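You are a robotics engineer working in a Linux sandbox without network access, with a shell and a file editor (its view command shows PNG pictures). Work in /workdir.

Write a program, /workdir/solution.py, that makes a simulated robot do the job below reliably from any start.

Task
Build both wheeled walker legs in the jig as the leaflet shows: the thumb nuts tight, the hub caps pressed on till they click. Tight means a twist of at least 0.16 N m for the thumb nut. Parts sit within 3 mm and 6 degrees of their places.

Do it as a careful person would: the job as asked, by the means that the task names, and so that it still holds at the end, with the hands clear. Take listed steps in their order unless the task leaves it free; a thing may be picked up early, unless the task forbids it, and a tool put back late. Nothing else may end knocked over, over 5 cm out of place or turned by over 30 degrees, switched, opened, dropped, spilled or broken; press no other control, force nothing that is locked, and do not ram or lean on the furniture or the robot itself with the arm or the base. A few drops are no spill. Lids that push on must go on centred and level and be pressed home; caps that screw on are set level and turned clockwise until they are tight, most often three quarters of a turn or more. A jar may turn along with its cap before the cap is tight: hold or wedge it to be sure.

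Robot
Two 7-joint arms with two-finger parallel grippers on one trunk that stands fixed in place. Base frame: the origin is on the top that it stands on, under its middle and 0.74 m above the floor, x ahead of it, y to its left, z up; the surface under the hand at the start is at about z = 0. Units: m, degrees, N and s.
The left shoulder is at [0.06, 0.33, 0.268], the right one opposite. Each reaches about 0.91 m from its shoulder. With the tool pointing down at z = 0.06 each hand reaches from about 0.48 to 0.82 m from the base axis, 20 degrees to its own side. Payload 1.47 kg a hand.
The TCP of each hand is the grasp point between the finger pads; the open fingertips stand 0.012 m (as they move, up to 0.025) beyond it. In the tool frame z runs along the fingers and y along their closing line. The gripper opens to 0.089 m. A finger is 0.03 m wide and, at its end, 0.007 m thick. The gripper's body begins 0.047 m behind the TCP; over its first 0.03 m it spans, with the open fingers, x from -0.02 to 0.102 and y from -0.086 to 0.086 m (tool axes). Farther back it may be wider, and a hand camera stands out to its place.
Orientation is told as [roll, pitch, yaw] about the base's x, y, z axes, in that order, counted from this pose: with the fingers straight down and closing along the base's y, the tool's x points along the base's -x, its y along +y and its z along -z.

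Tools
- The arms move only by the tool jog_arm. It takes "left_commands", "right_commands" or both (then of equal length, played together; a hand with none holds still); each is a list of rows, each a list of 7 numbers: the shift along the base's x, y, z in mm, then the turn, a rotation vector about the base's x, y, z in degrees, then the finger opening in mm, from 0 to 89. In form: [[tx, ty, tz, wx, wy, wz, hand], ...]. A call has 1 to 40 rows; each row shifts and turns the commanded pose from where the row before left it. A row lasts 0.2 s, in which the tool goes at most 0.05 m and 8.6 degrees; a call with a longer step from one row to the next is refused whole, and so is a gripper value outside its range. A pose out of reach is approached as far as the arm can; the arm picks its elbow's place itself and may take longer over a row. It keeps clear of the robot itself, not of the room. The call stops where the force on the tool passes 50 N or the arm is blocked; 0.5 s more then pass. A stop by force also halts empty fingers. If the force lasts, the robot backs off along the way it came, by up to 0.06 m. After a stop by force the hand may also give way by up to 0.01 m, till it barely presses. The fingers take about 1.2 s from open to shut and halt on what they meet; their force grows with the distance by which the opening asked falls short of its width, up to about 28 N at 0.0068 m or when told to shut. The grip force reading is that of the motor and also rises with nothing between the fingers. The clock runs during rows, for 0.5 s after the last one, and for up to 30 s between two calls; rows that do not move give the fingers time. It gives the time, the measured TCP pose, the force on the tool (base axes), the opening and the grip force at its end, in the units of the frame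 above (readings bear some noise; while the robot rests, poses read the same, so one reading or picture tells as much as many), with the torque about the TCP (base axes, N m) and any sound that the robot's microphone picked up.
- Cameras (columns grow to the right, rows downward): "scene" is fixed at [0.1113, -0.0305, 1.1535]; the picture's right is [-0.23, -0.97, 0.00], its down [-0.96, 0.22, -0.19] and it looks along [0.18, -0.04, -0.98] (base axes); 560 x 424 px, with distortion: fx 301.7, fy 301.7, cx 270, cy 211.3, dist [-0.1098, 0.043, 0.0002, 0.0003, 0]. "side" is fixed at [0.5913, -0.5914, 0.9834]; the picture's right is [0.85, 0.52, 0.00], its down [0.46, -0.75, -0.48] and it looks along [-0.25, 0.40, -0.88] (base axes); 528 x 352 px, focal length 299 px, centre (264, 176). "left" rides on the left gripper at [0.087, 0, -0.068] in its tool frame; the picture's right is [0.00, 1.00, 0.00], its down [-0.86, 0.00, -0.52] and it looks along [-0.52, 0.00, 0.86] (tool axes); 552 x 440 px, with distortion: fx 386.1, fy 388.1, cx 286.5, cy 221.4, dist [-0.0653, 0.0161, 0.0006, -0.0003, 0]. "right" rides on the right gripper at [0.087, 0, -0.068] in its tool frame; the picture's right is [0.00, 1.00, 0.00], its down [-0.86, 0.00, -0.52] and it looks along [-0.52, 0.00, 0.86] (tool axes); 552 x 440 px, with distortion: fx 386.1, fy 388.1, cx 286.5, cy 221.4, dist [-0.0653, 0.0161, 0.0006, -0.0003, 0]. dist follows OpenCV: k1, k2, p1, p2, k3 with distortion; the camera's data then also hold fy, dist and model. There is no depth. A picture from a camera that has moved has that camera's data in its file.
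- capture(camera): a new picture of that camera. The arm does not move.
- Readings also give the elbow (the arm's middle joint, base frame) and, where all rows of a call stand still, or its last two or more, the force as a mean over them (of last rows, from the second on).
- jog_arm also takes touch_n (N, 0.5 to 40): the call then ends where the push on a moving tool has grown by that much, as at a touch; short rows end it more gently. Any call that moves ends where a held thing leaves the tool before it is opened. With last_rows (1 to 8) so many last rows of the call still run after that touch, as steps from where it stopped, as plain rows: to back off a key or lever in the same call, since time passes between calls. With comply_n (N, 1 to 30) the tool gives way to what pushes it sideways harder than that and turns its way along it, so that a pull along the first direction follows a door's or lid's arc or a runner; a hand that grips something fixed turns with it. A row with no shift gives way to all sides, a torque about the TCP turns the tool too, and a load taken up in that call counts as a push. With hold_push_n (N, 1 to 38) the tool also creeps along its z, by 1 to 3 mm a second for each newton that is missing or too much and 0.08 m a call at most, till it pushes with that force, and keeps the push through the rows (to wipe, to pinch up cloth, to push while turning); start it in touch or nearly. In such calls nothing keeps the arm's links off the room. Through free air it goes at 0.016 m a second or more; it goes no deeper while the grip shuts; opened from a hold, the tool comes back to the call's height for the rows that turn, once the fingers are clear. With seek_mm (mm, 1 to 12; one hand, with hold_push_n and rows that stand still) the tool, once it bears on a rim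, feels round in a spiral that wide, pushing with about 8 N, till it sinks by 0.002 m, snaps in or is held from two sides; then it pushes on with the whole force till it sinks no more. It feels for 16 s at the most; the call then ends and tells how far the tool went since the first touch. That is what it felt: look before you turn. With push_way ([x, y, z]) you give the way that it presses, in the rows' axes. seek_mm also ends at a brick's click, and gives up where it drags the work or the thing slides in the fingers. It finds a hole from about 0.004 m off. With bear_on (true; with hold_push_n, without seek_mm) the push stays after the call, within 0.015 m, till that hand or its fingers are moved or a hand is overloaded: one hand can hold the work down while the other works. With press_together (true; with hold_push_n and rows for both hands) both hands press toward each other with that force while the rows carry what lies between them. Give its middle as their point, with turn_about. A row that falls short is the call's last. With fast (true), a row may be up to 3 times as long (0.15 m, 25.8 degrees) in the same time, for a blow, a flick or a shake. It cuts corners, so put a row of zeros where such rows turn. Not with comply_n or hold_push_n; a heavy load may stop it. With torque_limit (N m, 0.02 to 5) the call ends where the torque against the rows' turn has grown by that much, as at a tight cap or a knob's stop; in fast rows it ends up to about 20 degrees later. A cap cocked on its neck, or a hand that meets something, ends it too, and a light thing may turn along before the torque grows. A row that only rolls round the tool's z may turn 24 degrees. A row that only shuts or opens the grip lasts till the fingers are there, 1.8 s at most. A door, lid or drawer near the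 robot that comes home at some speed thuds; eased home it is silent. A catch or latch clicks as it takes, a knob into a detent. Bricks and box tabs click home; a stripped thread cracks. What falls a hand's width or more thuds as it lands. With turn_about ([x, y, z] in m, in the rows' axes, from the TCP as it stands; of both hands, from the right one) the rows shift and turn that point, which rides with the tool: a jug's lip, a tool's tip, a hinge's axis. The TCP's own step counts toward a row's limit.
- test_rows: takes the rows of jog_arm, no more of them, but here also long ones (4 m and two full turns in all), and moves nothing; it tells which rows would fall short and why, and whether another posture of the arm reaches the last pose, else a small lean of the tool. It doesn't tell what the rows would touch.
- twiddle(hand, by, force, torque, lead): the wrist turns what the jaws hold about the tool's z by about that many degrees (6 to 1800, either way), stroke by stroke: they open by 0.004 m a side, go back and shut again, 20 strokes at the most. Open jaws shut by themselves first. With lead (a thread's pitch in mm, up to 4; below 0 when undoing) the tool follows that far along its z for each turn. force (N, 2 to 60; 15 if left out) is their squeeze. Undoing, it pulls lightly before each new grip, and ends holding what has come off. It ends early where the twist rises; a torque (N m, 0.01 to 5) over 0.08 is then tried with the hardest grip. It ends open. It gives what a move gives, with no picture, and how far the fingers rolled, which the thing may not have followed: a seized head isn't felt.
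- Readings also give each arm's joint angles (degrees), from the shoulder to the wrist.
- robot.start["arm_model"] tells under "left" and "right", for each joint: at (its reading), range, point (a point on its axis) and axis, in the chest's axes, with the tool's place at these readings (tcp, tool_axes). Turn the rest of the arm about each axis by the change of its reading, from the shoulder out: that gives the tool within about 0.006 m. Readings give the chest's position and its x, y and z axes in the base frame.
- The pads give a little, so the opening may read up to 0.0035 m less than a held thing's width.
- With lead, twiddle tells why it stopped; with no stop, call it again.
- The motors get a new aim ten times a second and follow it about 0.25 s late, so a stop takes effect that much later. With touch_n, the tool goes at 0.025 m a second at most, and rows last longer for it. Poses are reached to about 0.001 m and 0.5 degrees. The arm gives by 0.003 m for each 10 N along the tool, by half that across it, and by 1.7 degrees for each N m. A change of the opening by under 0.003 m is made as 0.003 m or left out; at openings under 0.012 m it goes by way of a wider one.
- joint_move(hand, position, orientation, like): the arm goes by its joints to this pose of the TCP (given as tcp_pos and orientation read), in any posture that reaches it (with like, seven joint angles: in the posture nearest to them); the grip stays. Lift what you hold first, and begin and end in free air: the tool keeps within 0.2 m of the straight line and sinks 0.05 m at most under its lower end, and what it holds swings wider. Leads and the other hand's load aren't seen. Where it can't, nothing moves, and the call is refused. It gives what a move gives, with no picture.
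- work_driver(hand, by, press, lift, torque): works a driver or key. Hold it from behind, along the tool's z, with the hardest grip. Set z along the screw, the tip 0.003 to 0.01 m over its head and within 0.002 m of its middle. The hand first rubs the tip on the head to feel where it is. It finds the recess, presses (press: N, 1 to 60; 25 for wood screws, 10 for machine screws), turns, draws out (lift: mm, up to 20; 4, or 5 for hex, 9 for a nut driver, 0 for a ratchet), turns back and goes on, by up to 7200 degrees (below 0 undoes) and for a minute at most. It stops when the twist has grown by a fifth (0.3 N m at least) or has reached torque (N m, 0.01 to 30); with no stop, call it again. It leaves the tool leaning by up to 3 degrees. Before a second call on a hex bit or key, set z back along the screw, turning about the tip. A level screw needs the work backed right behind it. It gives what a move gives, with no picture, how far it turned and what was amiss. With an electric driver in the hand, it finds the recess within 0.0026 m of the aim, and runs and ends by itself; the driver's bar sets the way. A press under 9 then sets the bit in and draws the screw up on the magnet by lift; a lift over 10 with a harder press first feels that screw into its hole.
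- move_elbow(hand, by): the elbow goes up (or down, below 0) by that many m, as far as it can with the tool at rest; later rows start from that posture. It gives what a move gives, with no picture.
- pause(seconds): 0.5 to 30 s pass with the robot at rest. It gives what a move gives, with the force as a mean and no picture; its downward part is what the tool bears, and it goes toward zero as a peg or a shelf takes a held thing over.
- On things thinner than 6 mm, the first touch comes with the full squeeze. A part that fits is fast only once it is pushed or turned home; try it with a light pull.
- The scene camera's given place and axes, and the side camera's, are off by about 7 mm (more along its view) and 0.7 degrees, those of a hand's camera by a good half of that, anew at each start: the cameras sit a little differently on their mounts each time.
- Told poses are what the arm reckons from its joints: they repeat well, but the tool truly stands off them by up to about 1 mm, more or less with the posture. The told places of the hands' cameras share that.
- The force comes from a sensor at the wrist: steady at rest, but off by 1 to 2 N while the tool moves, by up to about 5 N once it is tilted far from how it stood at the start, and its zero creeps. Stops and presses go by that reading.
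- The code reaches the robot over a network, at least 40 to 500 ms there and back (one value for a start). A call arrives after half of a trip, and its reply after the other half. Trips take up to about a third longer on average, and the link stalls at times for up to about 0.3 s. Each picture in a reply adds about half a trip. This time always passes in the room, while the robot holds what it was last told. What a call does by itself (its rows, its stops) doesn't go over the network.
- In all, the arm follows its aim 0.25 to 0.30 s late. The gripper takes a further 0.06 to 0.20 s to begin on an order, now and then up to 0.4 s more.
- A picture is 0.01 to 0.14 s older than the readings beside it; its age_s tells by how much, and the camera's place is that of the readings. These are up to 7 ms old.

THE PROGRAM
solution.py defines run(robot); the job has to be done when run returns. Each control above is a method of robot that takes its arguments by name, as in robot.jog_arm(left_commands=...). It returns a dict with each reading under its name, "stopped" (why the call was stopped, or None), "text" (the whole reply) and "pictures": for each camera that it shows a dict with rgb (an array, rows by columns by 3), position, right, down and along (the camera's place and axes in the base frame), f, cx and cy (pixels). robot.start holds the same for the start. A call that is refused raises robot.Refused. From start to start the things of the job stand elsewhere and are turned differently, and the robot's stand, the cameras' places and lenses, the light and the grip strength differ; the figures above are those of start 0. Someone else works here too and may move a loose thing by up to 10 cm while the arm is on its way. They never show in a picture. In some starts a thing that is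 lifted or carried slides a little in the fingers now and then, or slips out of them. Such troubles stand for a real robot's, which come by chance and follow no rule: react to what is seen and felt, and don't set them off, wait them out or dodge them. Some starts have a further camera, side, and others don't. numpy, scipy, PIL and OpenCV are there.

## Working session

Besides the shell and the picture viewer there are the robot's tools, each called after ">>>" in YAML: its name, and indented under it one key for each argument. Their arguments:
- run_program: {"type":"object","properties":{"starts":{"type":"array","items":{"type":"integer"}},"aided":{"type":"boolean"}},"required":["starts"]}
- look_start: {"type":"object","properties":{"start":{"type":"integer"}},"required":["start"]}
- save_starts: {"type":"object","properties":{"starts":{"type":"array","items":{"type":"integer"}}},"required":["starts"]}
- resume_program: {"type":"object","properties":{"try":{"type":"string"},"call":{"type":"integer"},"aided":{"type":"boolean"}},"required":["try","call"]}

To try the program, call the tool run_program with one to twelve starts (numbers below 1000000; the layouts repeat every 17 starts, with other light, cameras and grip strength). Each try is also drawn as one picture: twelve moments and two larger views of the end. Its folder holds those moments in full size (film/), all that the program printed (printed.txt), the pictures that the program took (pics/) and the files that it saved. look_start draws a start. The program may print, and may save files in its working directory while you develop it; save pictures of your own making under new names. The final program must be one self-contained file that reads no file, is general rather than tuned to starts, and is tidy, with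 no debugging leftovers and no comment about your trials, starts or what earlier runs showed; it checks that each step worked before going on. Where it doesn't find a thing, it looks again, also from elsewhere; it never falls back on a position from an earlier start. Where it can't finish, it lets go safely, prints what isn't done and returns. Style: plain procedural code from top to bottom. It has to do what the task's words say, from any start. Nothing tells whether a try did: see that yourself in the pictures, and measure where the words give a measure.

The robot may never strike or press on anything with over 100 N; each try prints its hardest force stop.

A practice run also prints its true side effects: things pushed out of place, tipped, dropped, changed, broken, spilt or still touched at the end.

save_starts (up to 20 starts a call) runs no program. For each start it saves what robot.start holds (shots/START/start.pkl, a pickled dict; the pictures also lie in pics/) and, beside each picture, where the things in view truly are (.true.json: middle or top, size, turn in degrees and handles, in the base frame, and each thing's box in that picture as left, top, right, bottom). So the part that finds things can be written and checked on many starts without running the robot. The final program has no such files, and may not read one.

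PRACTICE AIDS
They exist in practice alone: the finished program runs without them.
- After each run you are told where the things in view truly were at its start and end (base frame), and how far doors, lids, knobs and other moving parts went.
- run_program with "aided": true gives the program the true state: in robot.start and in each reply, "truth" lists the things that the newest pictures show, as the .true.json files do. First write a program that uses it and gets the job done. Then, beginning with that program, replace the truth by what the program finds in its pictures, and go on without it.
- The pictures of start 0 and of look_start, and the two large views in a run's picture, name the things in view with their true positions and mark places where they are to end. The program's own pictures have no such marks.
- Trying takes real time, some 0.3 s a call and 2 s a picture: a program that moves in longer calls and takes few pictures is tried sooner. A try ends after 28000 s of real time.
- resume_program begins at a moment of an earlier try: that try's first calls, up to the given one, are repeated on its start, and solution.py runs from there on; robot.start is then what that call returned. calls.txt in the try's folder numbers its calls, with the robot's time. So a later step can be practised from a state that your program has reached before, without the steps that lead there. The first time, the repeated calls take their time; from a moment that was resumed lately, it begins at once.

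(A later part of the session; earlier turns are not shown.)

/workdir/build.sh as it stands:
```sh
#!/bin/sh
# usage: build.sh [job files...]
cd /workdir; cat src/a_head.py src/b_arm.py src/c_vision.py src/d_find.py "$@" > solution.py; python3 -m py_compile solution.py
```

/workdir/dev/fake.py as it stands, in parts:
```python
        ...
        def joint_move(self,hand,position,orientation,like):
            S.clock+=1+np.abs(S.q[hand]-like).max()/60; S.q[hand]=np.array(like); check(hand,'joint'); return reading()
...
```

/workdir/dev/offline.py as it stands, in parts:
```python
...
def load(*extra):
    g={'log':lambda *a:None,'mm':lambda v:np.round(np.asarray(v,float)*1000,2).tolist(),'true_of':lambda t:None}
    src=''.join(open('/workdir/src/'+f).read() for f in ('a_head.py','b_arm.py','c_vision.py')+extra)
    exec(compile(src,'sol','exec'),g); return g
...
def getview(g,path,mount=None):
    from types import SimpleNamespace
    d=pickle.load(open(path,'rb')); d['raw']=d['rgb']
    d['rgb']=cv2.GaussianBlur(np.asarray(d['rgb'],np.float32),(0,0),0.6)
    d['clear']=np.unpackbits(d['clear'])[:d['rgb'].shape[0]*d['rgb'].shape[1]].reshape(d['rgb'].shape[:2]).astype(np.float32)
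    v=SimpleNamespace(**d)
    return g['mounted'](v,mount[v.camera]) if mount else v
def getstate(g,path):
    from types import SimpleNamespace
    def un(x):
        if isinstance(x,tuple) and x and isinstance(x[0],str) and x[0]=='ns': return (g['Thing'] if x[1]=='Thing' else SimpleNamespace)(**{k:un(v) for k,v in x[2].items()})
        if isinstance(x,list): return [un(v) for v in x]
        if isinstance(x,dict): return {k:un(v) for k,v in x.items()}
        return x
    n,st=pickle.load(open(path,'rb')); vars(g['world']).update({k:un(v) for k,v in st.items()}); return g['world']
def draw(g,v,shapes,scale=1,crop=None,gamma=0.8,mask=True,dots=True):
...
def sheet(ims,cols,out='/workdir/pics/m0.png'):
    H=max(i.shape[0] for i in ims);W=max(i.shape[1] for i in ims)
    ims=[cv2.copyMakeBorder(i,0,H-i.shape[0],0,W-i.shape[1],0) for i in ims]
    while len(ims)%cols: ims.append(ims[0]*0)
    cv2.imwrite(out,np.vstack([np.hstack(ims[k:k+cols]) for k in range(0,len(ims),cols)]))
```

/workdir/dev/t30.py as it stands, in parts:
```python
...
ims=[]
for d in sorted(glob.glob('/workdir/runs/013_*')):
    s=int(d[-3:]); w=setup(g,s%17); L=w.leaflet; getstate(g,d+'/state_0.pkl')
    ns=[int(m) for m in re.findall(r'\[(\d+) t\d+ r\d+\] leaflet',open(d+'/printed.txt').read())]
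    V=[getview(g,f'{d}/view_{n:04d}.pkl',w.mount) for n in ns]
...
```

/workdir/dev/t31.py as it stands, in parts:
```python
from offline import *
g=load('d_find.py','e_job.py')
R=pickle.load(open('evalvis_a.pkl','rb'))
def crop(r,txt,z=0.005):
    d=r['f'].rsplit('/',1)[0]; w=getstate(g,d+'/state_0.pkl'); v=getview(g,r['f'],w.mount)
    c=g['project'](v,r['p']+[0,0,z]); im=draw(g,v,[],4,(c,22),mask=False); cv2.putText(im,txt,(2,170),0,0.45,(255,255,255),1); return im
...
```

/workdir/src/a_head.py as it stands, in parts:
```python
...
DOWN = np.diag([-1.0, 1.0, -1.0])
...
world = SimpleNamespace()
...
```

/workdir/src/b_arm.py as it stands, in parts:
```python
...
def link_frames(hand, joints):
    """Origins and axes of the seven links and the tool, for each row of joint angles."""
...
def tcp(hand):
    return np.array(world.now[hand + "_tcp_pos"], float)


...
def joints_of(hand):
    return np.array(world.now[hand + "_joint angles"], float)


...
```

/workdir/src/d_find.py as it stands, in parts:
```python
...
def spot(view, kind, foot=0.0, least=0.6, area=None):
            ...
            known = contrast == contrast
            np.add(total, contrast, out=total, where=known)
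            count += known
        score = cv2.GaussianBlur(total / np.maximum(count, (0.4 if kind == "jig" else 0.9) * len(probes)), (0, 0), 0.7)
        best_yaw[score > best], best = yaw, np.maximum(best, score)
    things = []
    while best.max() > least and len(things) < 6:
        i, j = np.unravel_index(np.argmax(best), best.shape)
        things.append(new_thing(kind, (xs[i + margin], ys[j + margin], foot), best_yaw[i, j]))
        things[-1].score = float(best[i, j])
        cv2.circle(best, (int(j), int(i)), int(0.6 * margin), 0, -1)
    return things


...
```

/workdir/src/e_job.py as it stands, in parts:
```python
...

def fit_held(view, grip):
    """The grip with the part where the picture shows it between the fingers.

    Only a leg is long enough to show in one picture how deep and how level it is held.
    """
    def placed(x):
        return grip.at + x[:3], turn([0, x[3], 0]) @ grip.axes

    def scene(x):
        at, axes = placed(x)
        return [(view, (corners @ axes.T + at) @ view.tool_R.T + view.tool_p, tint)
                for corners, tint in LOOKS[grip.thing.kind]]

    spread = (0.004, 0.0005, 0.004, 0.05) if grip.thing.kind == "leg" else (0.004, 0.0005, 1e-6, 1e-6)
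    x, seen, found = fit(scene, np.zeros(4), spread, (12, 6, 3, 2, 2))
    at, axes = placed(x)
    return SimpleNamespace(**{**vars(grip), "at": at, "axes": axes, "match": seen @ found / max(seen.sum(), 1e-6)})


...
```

View /workdir/pics/m0.png

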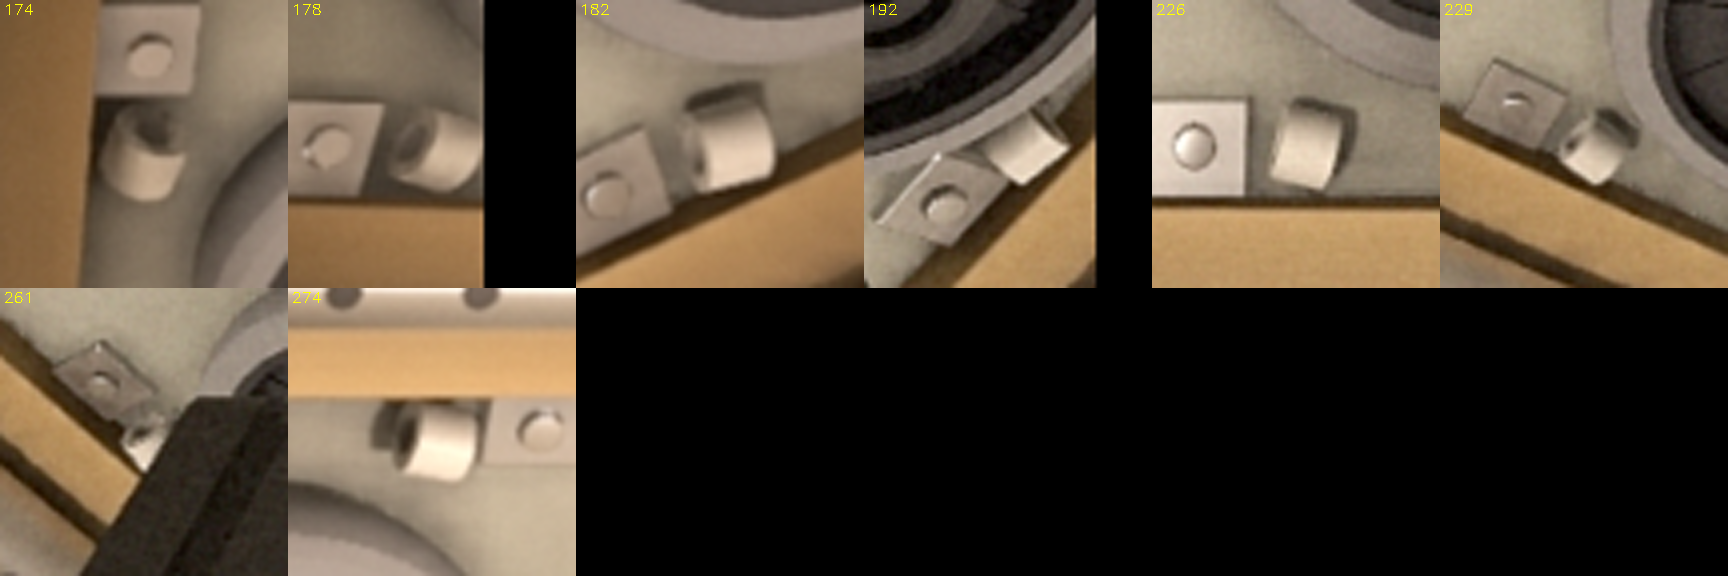

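```bash
cd /workdir; cat > src/x_exp.py <<'E'
def run(robot):
    world.robot, world.now, world.grip, world.heard = robot, robot.start, None, ""
    hand = "right"
    print("now", joints_of(hand), tcp(hand), world.now[hand + "_orientation"])
    def attempt(q, like=True):
        origins, axes = link_frames(hand, np.array(q, float))
        angles = Rotation.from_matrix(axes[0, 7] @ DOWN).as_euler("xyz", degrees=True)
        kw = dict(like=[float(v) for v in q]) if like else {}
        try:
            world.now = robot.joint_move(hand=hand, position=origins[0, 7].tolist(), orientation=angles.tolist(), **kw)
            print("ok", q, like, "->", joints_of(hand), tcp(hand), world.now[hand + "_orientation"], np.round(angles), world.now["clock"])
            return True
        except robot.Refused as e:
            print("refused", q, like, str(e)[:400])
            return False
    here = joints_of(hand)
    goal = np.array([22, -43, -5, 156, 55, 16, 19.])
    attempt(goal.tolist())
    for t in np.linspace(0.2, 1, 5):
        attempt(np.round(here + t * (goal - here), 1).tolist())
    for q in ([43, -24, -15, 138, 52, 15, 19], [43, -24, -15, 138, 30, 30, 19], [43, -24, -15, 120, 10, 60, 19]):
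        attempt(q)
E
./build.sh src/e_job.py src/z_dev.py src/x_exp.py
```

```text
(no output)
```

>>> resume_program:
  try: "013_start108"
  call: 122
  aided: true

```text
start 108: the program ran to its end; ended at 227 s after 9 calls; force stops 0; side effects: walker leg1 is still touched; picture: runs/014_start108/film.png
truly, at the start (base frame, m): walker leg middle [0.287, -0.295, 0.045], turned 80.0 degrees; spacer middle [0.408, 0.226, 0.026], turned -68.0 degrees; ball bearing middle [0.387, 0.28, 0.024], turned -68.0 degrees; walker wheel middle [0.133, 0.173, 0.018], turned 42.0 degrees; ball bearing middle [0.365, 0.334, 0.024], turned -68.0 degrees; walker leg middle [0.115, -0.435, 0.045], turned 100.0 degrees; spacer middle [0.329, -0.433, 0.026], turned -67.0 degrees; ball bearing middle [0.352, -0.487, 0.024], turned -67.0 degrees; walker wheel middle [0.38, 0.085, 0.018], turned 24.0 degrees; ball bearing middle [0.375, -0.54, 0.024], turned -67.0 degrees; thumb nut middle [0.246, 0.038, 0.006], turned 9.0 degrees; hub cap middle [0.564, 0.218, 0.013], turned 49.0 degrees; thumb nut middle [0.26, -0.54, 0.006], turned -60.0 degrees; hub cap middle [0.489, -0.593, 0.013], turned -38.0 degrees; walker leaflet middle [0.629, -0.115, 0.133], turned -91.0 degrees; right parts board middle [0.352, -0.487, 0.013], turned -67.0 degrees
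truly, at the end (base frame, m): walker leg middle [0.34, -0.038, 0.057], turned -90.0 degrees; spacer middle [0.408, 0.226, 0.026], turned -68.0 degrees; ball bearing middle [0.387, 0.28, 0.024], turned -68.0 degrees; walker wheel middle [0.133, 0.173, 0.018], turned 42.0 degrees; ball bearing middle [0.365, 0.334, 0.024], turned -68.0 degrees; walker leg middle [0.488, -0.101, 0.43], turned -81.0 degrees; ball bearing middle [0.352, -0.487, 0.024], turned -67.0 degrees; walker wheel middle [0.38, 0.085, 0.018], turned 24.0 degrees; ball bearing middle [0.375, -0.54, 0.024], turned -67.0 degrees; thumb nut middle [0.246, 0.038, 0.006], turned 9.0 degrees; hub cap middle [0.564, 0.218, 0.013], turned 49.0 degrees; thumb nut middle [0.26, -0.54, 0.006], turned -60.0 degrees; hub cap middle [0.489, -0.593, 0.013], turned -38.0 degrees; left parts board middle [0.387, 0.28, 0.013], turned -68.0 degrees; walker leaflet middle [0.629, -0.115, 0.133], turned -91.0 degrees
now [ 22.4 -47.  -21.6 154.6 103.6 -29.2  10.8] [ 0.4149 -0.4882  0.3158] [-55.7, -23.8, 57.9]
refused [22.0, -43.0, -5.0, 156.0, 55.0, 16.0, 19.0] True it found no way there; nothing moved
ok [22.3, -46.2, -18.3, 154.9, 93.9, -20.2, 12.4] True -> [ 21.5 -45.9 -17.7 154.9  94.  -19.6  12.6] [ 0.4532 -0.4457  0.3486] [-63.8, -20.1, 73.4] [-64. -20.  73.] 216.5
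ok [22.2, -45.4, -15.0, 155.2, 84.2, -11.1, 14.1] True -> [ 21.7 -45.4 -14.7 155.3  84.2 -10.6  14.1] [ 0.4776 -0.3902  0.3708] [-68.2, -14.4, 88.2] [-68. -14.  88.] 217.8
ok [22.2, -44.6, -11.6, 155.4, 74.4, -2.1, 15.7] True -> [ 22.5 -44.5 -11.6 155.5  74.   -2.7  16.5] [ 0.4885 -0.3255  0.3814] [-68.8, -7.6, 101.7] [-69.  -7. 102.] 218.8
ok [22.1, -43.8, -8.3, 155.7, 64.7, 7.0, 17.4] True -> [ 22.2 -43.6  -8.1 155.7  65.    6.7  17.3] [ 0.4837 -0.2617  0.3756] [-65.7, -1.0, 115.0] [-66.  -1. 115.] 219.9
ok [22.0, -43.0, -5.0, 156.0, 55.0, 16.0, 19.0] True -> [ 21.4 -43.   -4.4 156.   55.3  16.1  18.9] [ 0.4645 -0.2059  0.3562] [-59.3, 4.6, 128.1] [-59.   4. 128.] 220.9
ok [43, -24, -15, 138, 52, 15, 19] True -> [ 41.5 -23.9 -13.6 138.   52.9  15.2  18.6] [ 0.5168 -0.0968  0.3807] [-58.3, 4.5, 139.6] [-58.   4. 140.] 222.9
ok [43, -24, -15, 138, 30, 30, 19] True -> [ 41.  -23.9 -13.2 137.9  31.1  30.4  18.3] [ 0.471  -0.0748  0.3374] [-41.8, 13.0, 161.7] [-42.  13. 162.] 225.0
ok [43, -24, -15, 120, 10, 60, 19] True -> [ 42.6 -24.1 -14.6 120.1  10.1  59.9  19.1] [ 0.4438 -0.0965  0.4035] [-23.4, 15.5, -177.6] [ -23.   15. -177.] 226.5
```

```bash
cd /workdir/dev; grep -h "put aside" ../runs/013*/printed.txt | grep -v leg | cut -c1-120; cat > t32.py <<'E'
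from offline import *
import glob,re
from types import SimpleNamespace
g=load('d_find.py','e_job.py')
kind=sys.argv[1]
ims=[]
for d in sorted(glob.glob('/workdir/runs/013_*')):
    w=getstate(g,d+'/state_0.pkl'); cur=None
    for l in open(d+'/printed.txt'):
        m=re.match(r'\[(\d+) t\d+ r\d+\] (\w+) (left|right) high',l)
        if m: cur=m.group(2)
        m=re.match(r'\[(\d+) t\d+ r\d+\] gripped .* at (\[.*?\]) seen',l)
        if m and cur==kind: at=np.array(eval(m.group(2)))/1000
        m=m or re.match(r'\[(\d+) t\d+ r\d+\]    held',l)
        if m and cur==kind:
            v=getview(g,f'{d}/view_{int(m.group(1)):04d}.pkl',w.mount)
            grip=SimpleNamespace(thing=g['new_thing'](kind,[0,0,0]),at=at,axes=g['DOWN'])
            f=g['fit_held'](v,grip)
            sh=[(c@f.axes.T+f.at)@v.tool_R.T+v.tool_p for c,_ in g['LOOKS'][kind]]
            im=draw(g,v,sh,2 if kind!='cap' else 1,(g['project'](v,sh[0].mean(0)),55 if kind!='cap' else 110))
            cv2.putText(im,f"{d[-3:]} {f.match:.2f} {np.round((f.at-at)*1000,1)}",(2,212),0,0.45,(255,255,255),1); ims.append(im)
print(len(ims)); sheet(ims[:32],8)
E
python3 t32.py spacer
```

```text
[195 t357 r751] put aside spacer [239.49, 49.84, 0.0] foot [239.86, 50.54, 0.3]
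[626 t1035 r3010] put aside cap [360.37, 100.58, 0.0] foot [360.48, 101.01, -2.63]
[205 t352 r798] put aside spacer [449.73, -270.24, 0.0] foot [449.92, -270.22, 1.43]
[267 t568 r1207] put aside spacer [309.65, -220.32, 0.0] foot [309.73, -220.87, 1.11]
[466 t930 r2094] put aside wheel [219.65, 289.68, 0.0] foot [219.35, 289.85, 0.32]
[190 t328 r770] put aside spacer [300.3, -119.83, 0.0] foot [301.05, -119.6, -0.17]
34
```

View /workdir/pics/m0.png

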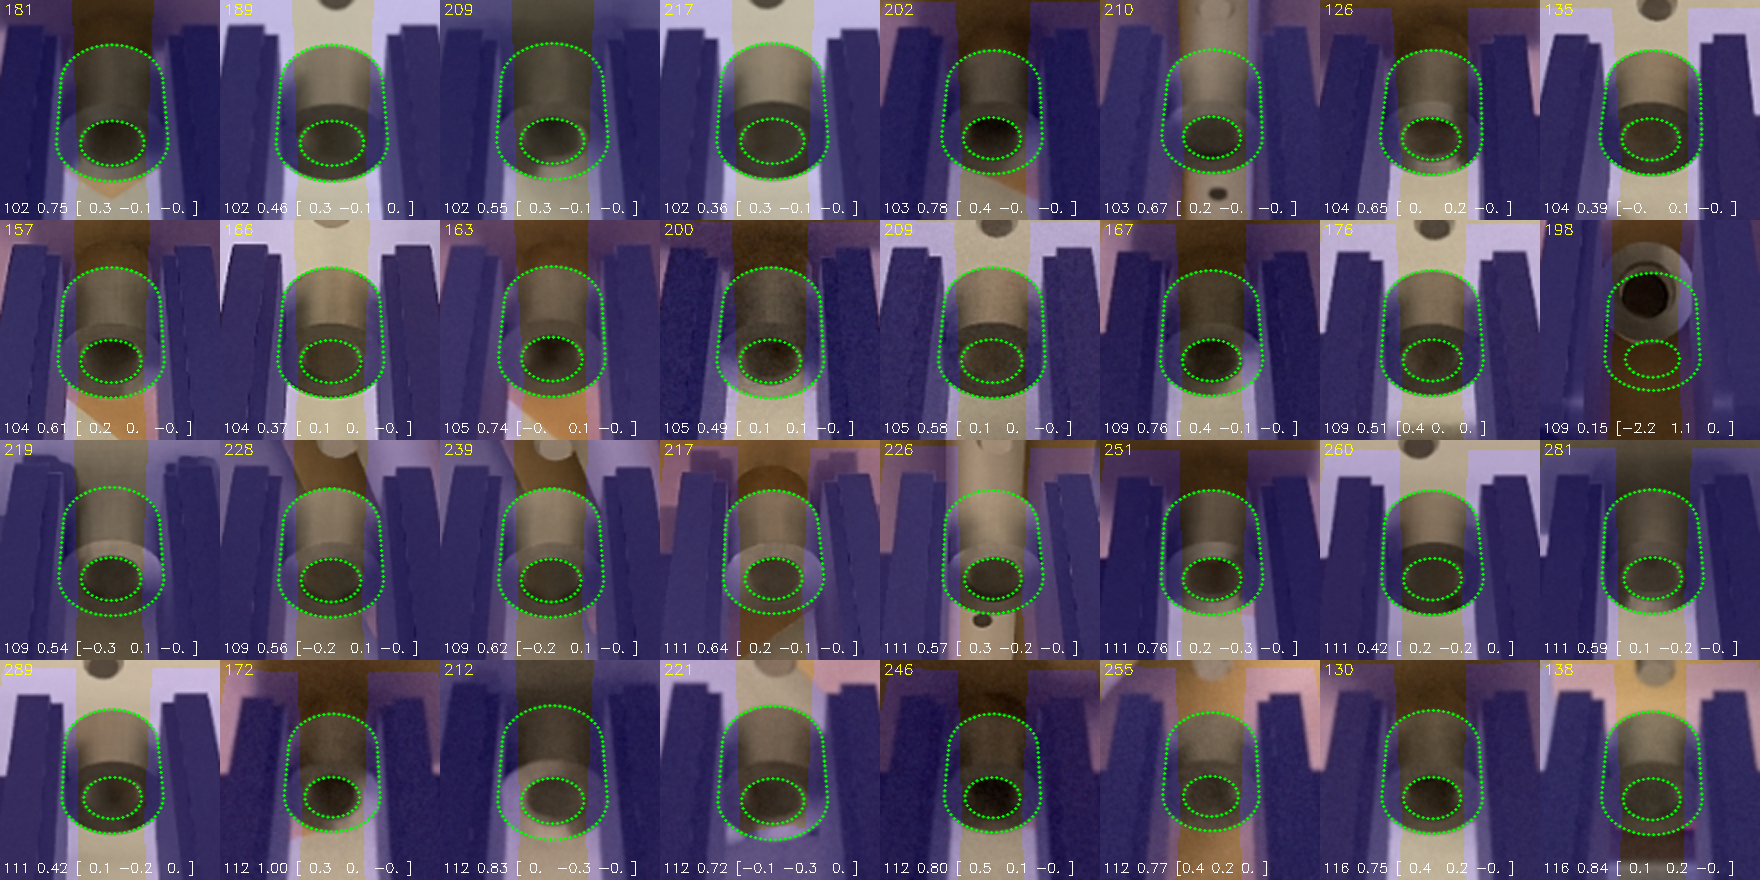

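```bash
cd /workdir/runs; for s in 104 116; do awk '/===== 12/,0' 013_start$s/printed.txt | cut -c1-170 | grep -v "SOUND" | head -48; done
```

```text
[549 t918 r2766] ===== 12 ('cap', 0.083, 0.072)
[555 t927 r2784] cap left high [134.56, 44.77, -0.0] 0.0 low [0.0, 0.0, 0.0] m0.00 s1.00 both [-0.2, -0.54, -1.42] m0.47 true [0.198, 0.099] z[0.0, 0.026] tilt 0 yaw -81.
[560 t933 r2795] moved {'kind': 'cap', 'p': array([ 0.5405, -0.5595, -0.    ]), 'yaw': -4.129336350310097e-14, 'built': False, 'seen': np.float64(1.0), 'match': 0.9}
[566 t941 r2810] cap right high [539.99, -559.66, -0.0] -0.0 low [0.03, -0.19, -0.0] m0.90 s1.00 both [-0.09, -0.38, -0.43] m0.94 true [0.539, -0.56] z[0.0, 0.026] tilt 0
[571 t948 r2818] gripped 0.0452 27.0 at [-0.12, -0.0, 31.63] seen [-0.34, 0.1, -0.0] 1.0
[577 t959 r2836]    held [0.13, -0.01, -0.0] 0.93
[577 t959 r2836] axle [-0.37, 0.07, -2.75] m0.90 s1.00 [275.03, -38.29, 14.75]
[580 t963 r2843]    approach [0.41, -0.66, -0.23] [0.01 0.22 0.1 ]
[581 t966 r2849] entered [0.24, -0.56, 91.77] [-0.4 -0.2  0.2]
[582 t969 r2857] let go [0.31, -0.66, 2.67] [0.1 0.8 0. ]
[587 t975 r2868]    press [-0.13, -0.01, 1.9] [0. 0. 0.] [-0.2 -0.3  0.1] 0.0133
[588 t976 r2873]    press [-0.03, 0.39, 1.7] [-0.5 -0.4  3.3] [-0.1  0.3 -0. ] 0.0133
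[589 t977 r2877]    press [0.07, 0.69, 1.5] [-1.7 -1.   7.4] [ 0.1 -0.2 -0. ] 0.0133
[590 t978 r2881]     jog_arm stopped:  {'heard': 'snap'}
[590 t978 r2881]    press [0.17, 0.49, 0.3] [-3.7 -1.6 12.1] [-0.1 -0.2 -0.1] 0.0137
[591 t980 r2886]    press [-0.13, 0.19, 0.1] [-3.8 -4.2 19. ] [-0.2  0.3 -0.1] 0.0096
[592 t981 r2891]    press [0.17, 0.69, 0.0] [-5.1 -5.8 25.6] [-0.2  0.4 -0.1] 0.0096
[593 t982 r2895]    press [0.67, 0.99, -0.2] [-5.6 -6.1 34.3] [-0.   0.1 -0.1] 0.0096
[594 t983 r2899]    press [0.37, 1.19, -0.3] [-5.7 -6.3 41.2] [-0.2  0.4 -0.2] 0.0096
[595 t984 r2903]    press [0.37, 0.99, -0.4] [-6.4 -4.1 43.7] [-0.5  0.4  0.2] 0.0096
[596 t987 r2913]     jog_arm stopped: stopped in row 9 (right hand): the held thing left the tool; the commanded pose is now the {}
[596 t987 r2913] pressed -0.4 False
[600 t990 r2919] cap in place? [1.69, 1.63, 0.0] 0.0 m1.00 s1.00 true [0.276, -0.037] z[0.083, 0.109] tilt 0 yaw -82.0
[600 t990 r2919] CHECKPOINT 13
[600 t990 r2919] ===== 13 ('cap', 0.083, -0.072)
[609 t1001 r2934] cap right high [198.67, 99.97, -0.0] 0.0 low [-0.02, -0.15, -0.0] m0.83 s1.00 both [0.44, -0.11, -0.84] m0.92 true [0.198, 0.099] z[0.0, 0.026] tilt 0 y
[614 t1008 r2947] gripped 0.0449 21.9 at [-0.7, -0.0, 32.23] seen [-0.07, 0.07, -0.0] 0.67
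[619 t1015 r2968]    held [-1.38, -0.02, 0.0] 0.52
[626 t1035 r3010] put aside cap [360.37, 100.58, 0.0] foot [360.48, 101.01, -2.63]
[635 t1045 r3031] cap right high [360.1, 100.83, -0.0] 0.0 low [-0.14, -0.1, -0.0] m0.84 s1.00 both [0.29, -0.09, -0.67] m0.93 true [0.36, 0.1] z[0.0, 0.026] tilt 0 yaw -
[640 t1052 r3043] gripped 0.0449 24.7 at [0.06, 0.0, 32.07] seen [-0.4, 0.06, -0.0] 0.7
[645 t1060 r3064]    held [-0.02, -0.01, 0.0] 0.56
[645 t1060 r3064] axle [-0.28, 0.65, -2.82] m0.89 s1.00 [275.6, -181.43, 14.82]
[648 t1064 r3074]    approach [-0.47, -0.32, -0.37] [0.  0.  0.2]
[649 t1067 r3084] entered [0.43, -0.12, 91.43] [ 0.2 -0.1  0.1]
[650 t1070 r3096] let go [0.63, 0.28, 3.43] [ 0.6 -0.6  0.5]
[655 t1076 r3119]    press [0.0, 0.63, 2.0] [0. 0. 0.] [0.  0.1 0.2] 0.0127
[656 t1077 r3129]    press [0.7, 0.23, 1.8] [-0.8  0.6  3.8] [-0.2  0.2  0.2] 0.0127
[657 t1078 r3138]    press [0.8, 0.43, 1.6] [-0.9 -0.3  7.2] [-0.1  0.3  0.2] 0.0127
[658 t1079 r3146]    press [1.0, 0.73, 1.4] [-1.1 -0.2 12.6] [ 0.   0.  -0.3] 0.0127
[659 t1080 r3155]     jog_arm stopped:  {'heard': 'snap'}
[659 t1080 r3155]    press [0.6, 0.73, 0.0] [-1.8  0.1 17.3] [-0.2  0.1 -0.3] 0.0127
[660 t1081 r3163]    press [1.0, 1.13, -0.1] [-4.4 -2.  25.4] [-0.1  0.   0.1] 0.0137
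[661 t1083 r3173]    press [1.1, 0.83, -0.2] [-5.7 -1.5 33. ] [-0.3  0.1  0.2] 0.0137
[662 t1085 r3187]    press [0.8, 0.63, -2.9] [-4.3 -2.  36.1] [-0.3  0.3  0.2] 0.0304
[663 t1086 r3197]     jog_arm stopped: stopped in row 3 (right hand): the force on the tool passed its limit at 54 N (the reading {}
[663 t1086 r3197] pressed -2.9 False
[667 t1089 r3209] cap in place? [0.63, -0.79, 0.0] 0.0 m1.00 s1.00 true [0.275, -0.182] z[0.083, 0.109] tilt 0 yaw -98.0
[535 t874 r2402] ===== 12 ('cap', 0.083, 0.072)
[541 t882 r2418] cap left high [346.01, 416.13, -0.0] -0.0 low [0.04, -0.05, -0.0] m0.68 s1.00 both [0.62, -0.68, -1.35] m0.91 true [0.346, 0.416] z[0.0, 0.026] tilt 0 ya
[546 t889 r2432] gripped 0.0455 27.1 at [0.54, -0.0, 30.55] seen [-0.61, -0.12, -0.0] 0.83
[551 t896 r2450]    held [-0.1, 0.06, 0.0] 0.7
[551 t896 r2450] axle [-1.04, 0.09, -2.56] m0.53 s1.00 [274.51, 11.65, 14.56]
[554 t900 r2458]    approach [-0.93, 0.37, -0.25] [-0.13 -0.06 -0.  ]
[555 t904 r2466] entered [-0.76, 0.24, 91.05] [-0.3  0.6  0. ]
[556 t906 r2473] let go [-0.53, -0.43, 3.25] [ 0.1 -0.1  0.3]
[561 t912 r2486]    press [0.19, -0.15, 1.7] [0. 0. 0.] [-0.1 -0.1 -0.1] 0.0132
[562 t913 r2490]    press [0.09, -0.35, 1.4] [-0.3  0.2  3.1] [ 0.1 -0.   0.4] 0.0132
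[563 t914 r2494]    press [-0.01, -0.65, 1.2] [-0.3  1.3  6.9] [ 0.3  0.1 -0.1] 0.0132
[564 t915 r2499]    press [0.59, -1.05, 0.9] [-2.3  1.6 12.3] [ 0.1  0.1 -0.1] 0.0132
[565 t916 r2503]     jog_arm stopped:  {'heard': 'snap'}
[565 t916 r2503]    press [-0.01, -0.65, 0.0] [-1.8  2.  16. ] [ 0.2  0.2 -0.1] 0.0132
[566 t917 r2508]    press [0.29, -0.85, -0.2] [-4.5  3.2 23.6] [ 0.3  0.2 -0. ] 0.0135
[567 t919 r2517]    press [-3.01, -0.15, -0.9] [-8.2  5.1 30.3] [ 0.1 -0.   0.4] 0.0
[568 t921 r2526]    press [1.09, -1.55, -2.0] [-8.5  6.8 40.1] [0.4 0.1 0.1] 0.0201
[569 t922 r2532]    press [1.39, -1.55, -0.8] [-6.7  4.5 42.7] [0.3 0.3 0.2] 0.0099
[570 t924 r2546]     jog_arm stopped: stopped in row 9 (left hand): the held thing left the tool; the commanded pose is now the  {}
[570 t924 r2546] pressed -0.8 False
[574 t927 r2552] cap in place? [1.47, -1.53, 0.0] 0.0 m0.82 s1.00 true [0.276, 0.01] z[0.083, 0.109] tilt 0 yaw -33.0
[574 t927 r2552] CHECKPOINT 13
[574 t927 r2552] ===== 13 ('cap', 0.083, -0.072)
[580 t934 r2564] cap right high [525.99, -418.12, -0.0] -0.0 low [0.13, 0.24, -0.0] m0.78 s1.00 both [0.56, 0.74, -1.3] m0.93 true [0.526, -0.418] z[0.0, 0.026] tilt 0 ya
[585 t941 r2578] gripped 0.0455 26.9 at [-0.76, -0.0, 31.41] seen [-0.3, 0.12, -0.0] 0.91
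[591 t950 r2598]    held [-0.01, 0.11, 0.0] 0.69
[591 t950 r2598] axle [-0.14, -0.93, -3.23] m0.85 s1.00 [275.11, -131.71, 15.23]
[594 t953 r2606]    approach [0.23, -0.39, 0.49] [0.08 0.12 0.1 ]
[595 t957 r2614] entered [-0.2, 0.06, 91.29] [ 0.  -0.3  1. ]
[596 t959 r2622] let go [0.43, 0.71, 2.59] [ 0.  -0.1  1.6]
[601 t966 r2635]    press [0.09, -0.39, 1.3] [0. 0. 0.] [ 0.  -0.2 -0. ] 0.0132
[602 t967 r2640]    press [0.29, -0.19, 1.1] [-1.4 -1.1  4.3] [-0.2  0.3  0. ] 0.0135
[603 t968 r2644]    press [0.29, 0.51, 1.0] [-0.9 -2.6  8.1] [-0.   0.2 -0. ] 0.0135
[604 t969 r2649]    press [0.59, 0.51, 0.8] [-2.6 -2.2 13.8] [-0.1  0.1  0. ] 0.0135
[605 t970 r2653]     jog_arm stopped:  {'heard': 'snap'}
[605 t970 r2653]    press [0.29, 0.11, -0.3] [-2.9 -3.7 18.2] [-0.1  0.2  0. ] 0.0135
[606 t971 r2660]    press [0.49, 0.51, -0.6] [-5.2 -3.3 26.6] [-0.2  0.1  0. ] 0.0083
[607 t972 r2665]    press [0.39, 0.51, -0.9] [-6.5 -6.2 36.7] [-0.2  0.3  0. ] 0.0092
[608 t974 r2670]    press [0.49, 0.51, -1.1] [-6.9 -5.7 41.8] [-0.1 -0.  -0. ] 0.0092
[609 t974 r2676]    press [0.49, 0.41, -1.1] [-8.  -4.8 45.7] [-0.2  0.1  0. ] 0.0092
[610 t977 r2691]     jog_arm stopped: stopped in row 9 (right hand): the held thing left the tool; the commanded pose is now the {}
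[610 t977 r2691] pressed -1.1 False
[614 t980 r2698] cap in place? [1.14, 0.72, 0.0] 0.0 m0.83 s1.00 true [0.276, -0.131] z[0.083, 0.109] tilt 0 yaw -63.0
[614 t980 r2698] CHECKPOINT 14
[614 t980 r2698] ALL DONE
wall end 00:02:52 cpu 60.24352595
```

```bash
cd /workdir/dev; cat > t33.py <<'E'
from offline import *
import glob,re
g=load('d_find.py','e_job.py')
ims=[]
for s,n,k,pocket in ((104,577,12,0.072),(104,645,13,-0.072),(116,551,12,0.072),(116,591,13,-0.072)):
    d=f'/workdir/runs/013_start{s}'; w=getstate(g,d+f'/state_{k}.pkl')
    fs=sorted(glob.glob(d+'/view_*.pkl')); f=f'{d}/view_{n:04d}.pkl'
    v=getview(g,f,w.mount); print([t for t in v.truth if 'nut' in t['name']])
    a=g['find_axle']([v],pocket); nut=w.stacks[pocket][-1]; print(a.p,nut.p,g['axle_of'](pocket))
    foot=a.p+[0,0,nut.p[2]-0.012]
    sh=[c+foot for c,_ in g['LOOKS']['nut']]
    ims.append(draw(g,v,sh,4,(g['project'](v,foot+[0,0,0.008]),55)))
sheet(ims,4)
E
python3 t33.py
```

```text
[{'name': 'thumb nut', 'centre': [0.275, -0.039, 0.097], 'size': [0.026, 0.026, 0.012], 'yaw': -57.0, 'tilt': 0, 'foot_top_z': [0.091, 0.103]}, {'name': 'thumb nut', 'centre': [0.275, -0.181, 0.097], 'size': [0.026, 0.026, 0.012], 'yaw': 134.0, 'tilt': 0, 'foot_top_z': [0.091, 0.103]}]
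[ 0.275 -0.038  0.015] [ 0.275 -0.039  0.09 ] [ 0.275 -0.038  0.012]
[{'name': 'thumb nut', 'centre': [0.276, -0.038, 0.097], 'size': [0.026, 0.026, 0.012], 'yaw': -57.0, 'tilt': 0, 'foot_top_z': [0.091, 0.103]}, {'name': 'thumb nut', 'centre': [0.275, -0.181, 0.097], 'size': [0.026, 0.026, 0.012], 'yaw': 134.0, 'tilt': 0, 'foot_top_z': [0.091, 0.103]}]
[ 0.276 -0.181  0.015] [ 0.276 -0.181  0.09 ] [ 0.275 -0.182  0.012]
[{'name': 'thumb nut', 'centre': [0.276, -0.131, 0.097], 'size': [0.026, 0.026, 0.012], 'yaw': -61.0, 'tilt': 0, 'foot_top_z': [0.091, 0.103]}, {'name': 'thumb nut', 'centre': [0.275, 0.011, 0.097], 'size': [0.026, 0.026, 0.012], 'yaw': -104.0, 'tilt': 0, 'foot_top_z': [0.091, 0.103]}]
[0.275 0.012 0.015] [0.276 0.01  0.09 ] [0.275 0.013 0.012]
[{'name': 'thumb nut', 'centre': [0.276, -0.131, 0.097], 'size': [0.026, 0.026, 0.012], 'yaw': -61.0, 'tilt': 0, 'foot_top_z': [0.091, 0.103]}, {'name': 'thumb nut', 'centre': [0.276, 0.011, 0.097], 'size': [0.026, 0.026, 0.012], 'yaw': -104.0, 'tilt': 0, 'foot_top_z': [0.091, 0.103]}]
[ 0.275 -0.132  0.015] [ 0.276 -0.132  0.09 ] [ 0.274 -0.132  0.012]
```

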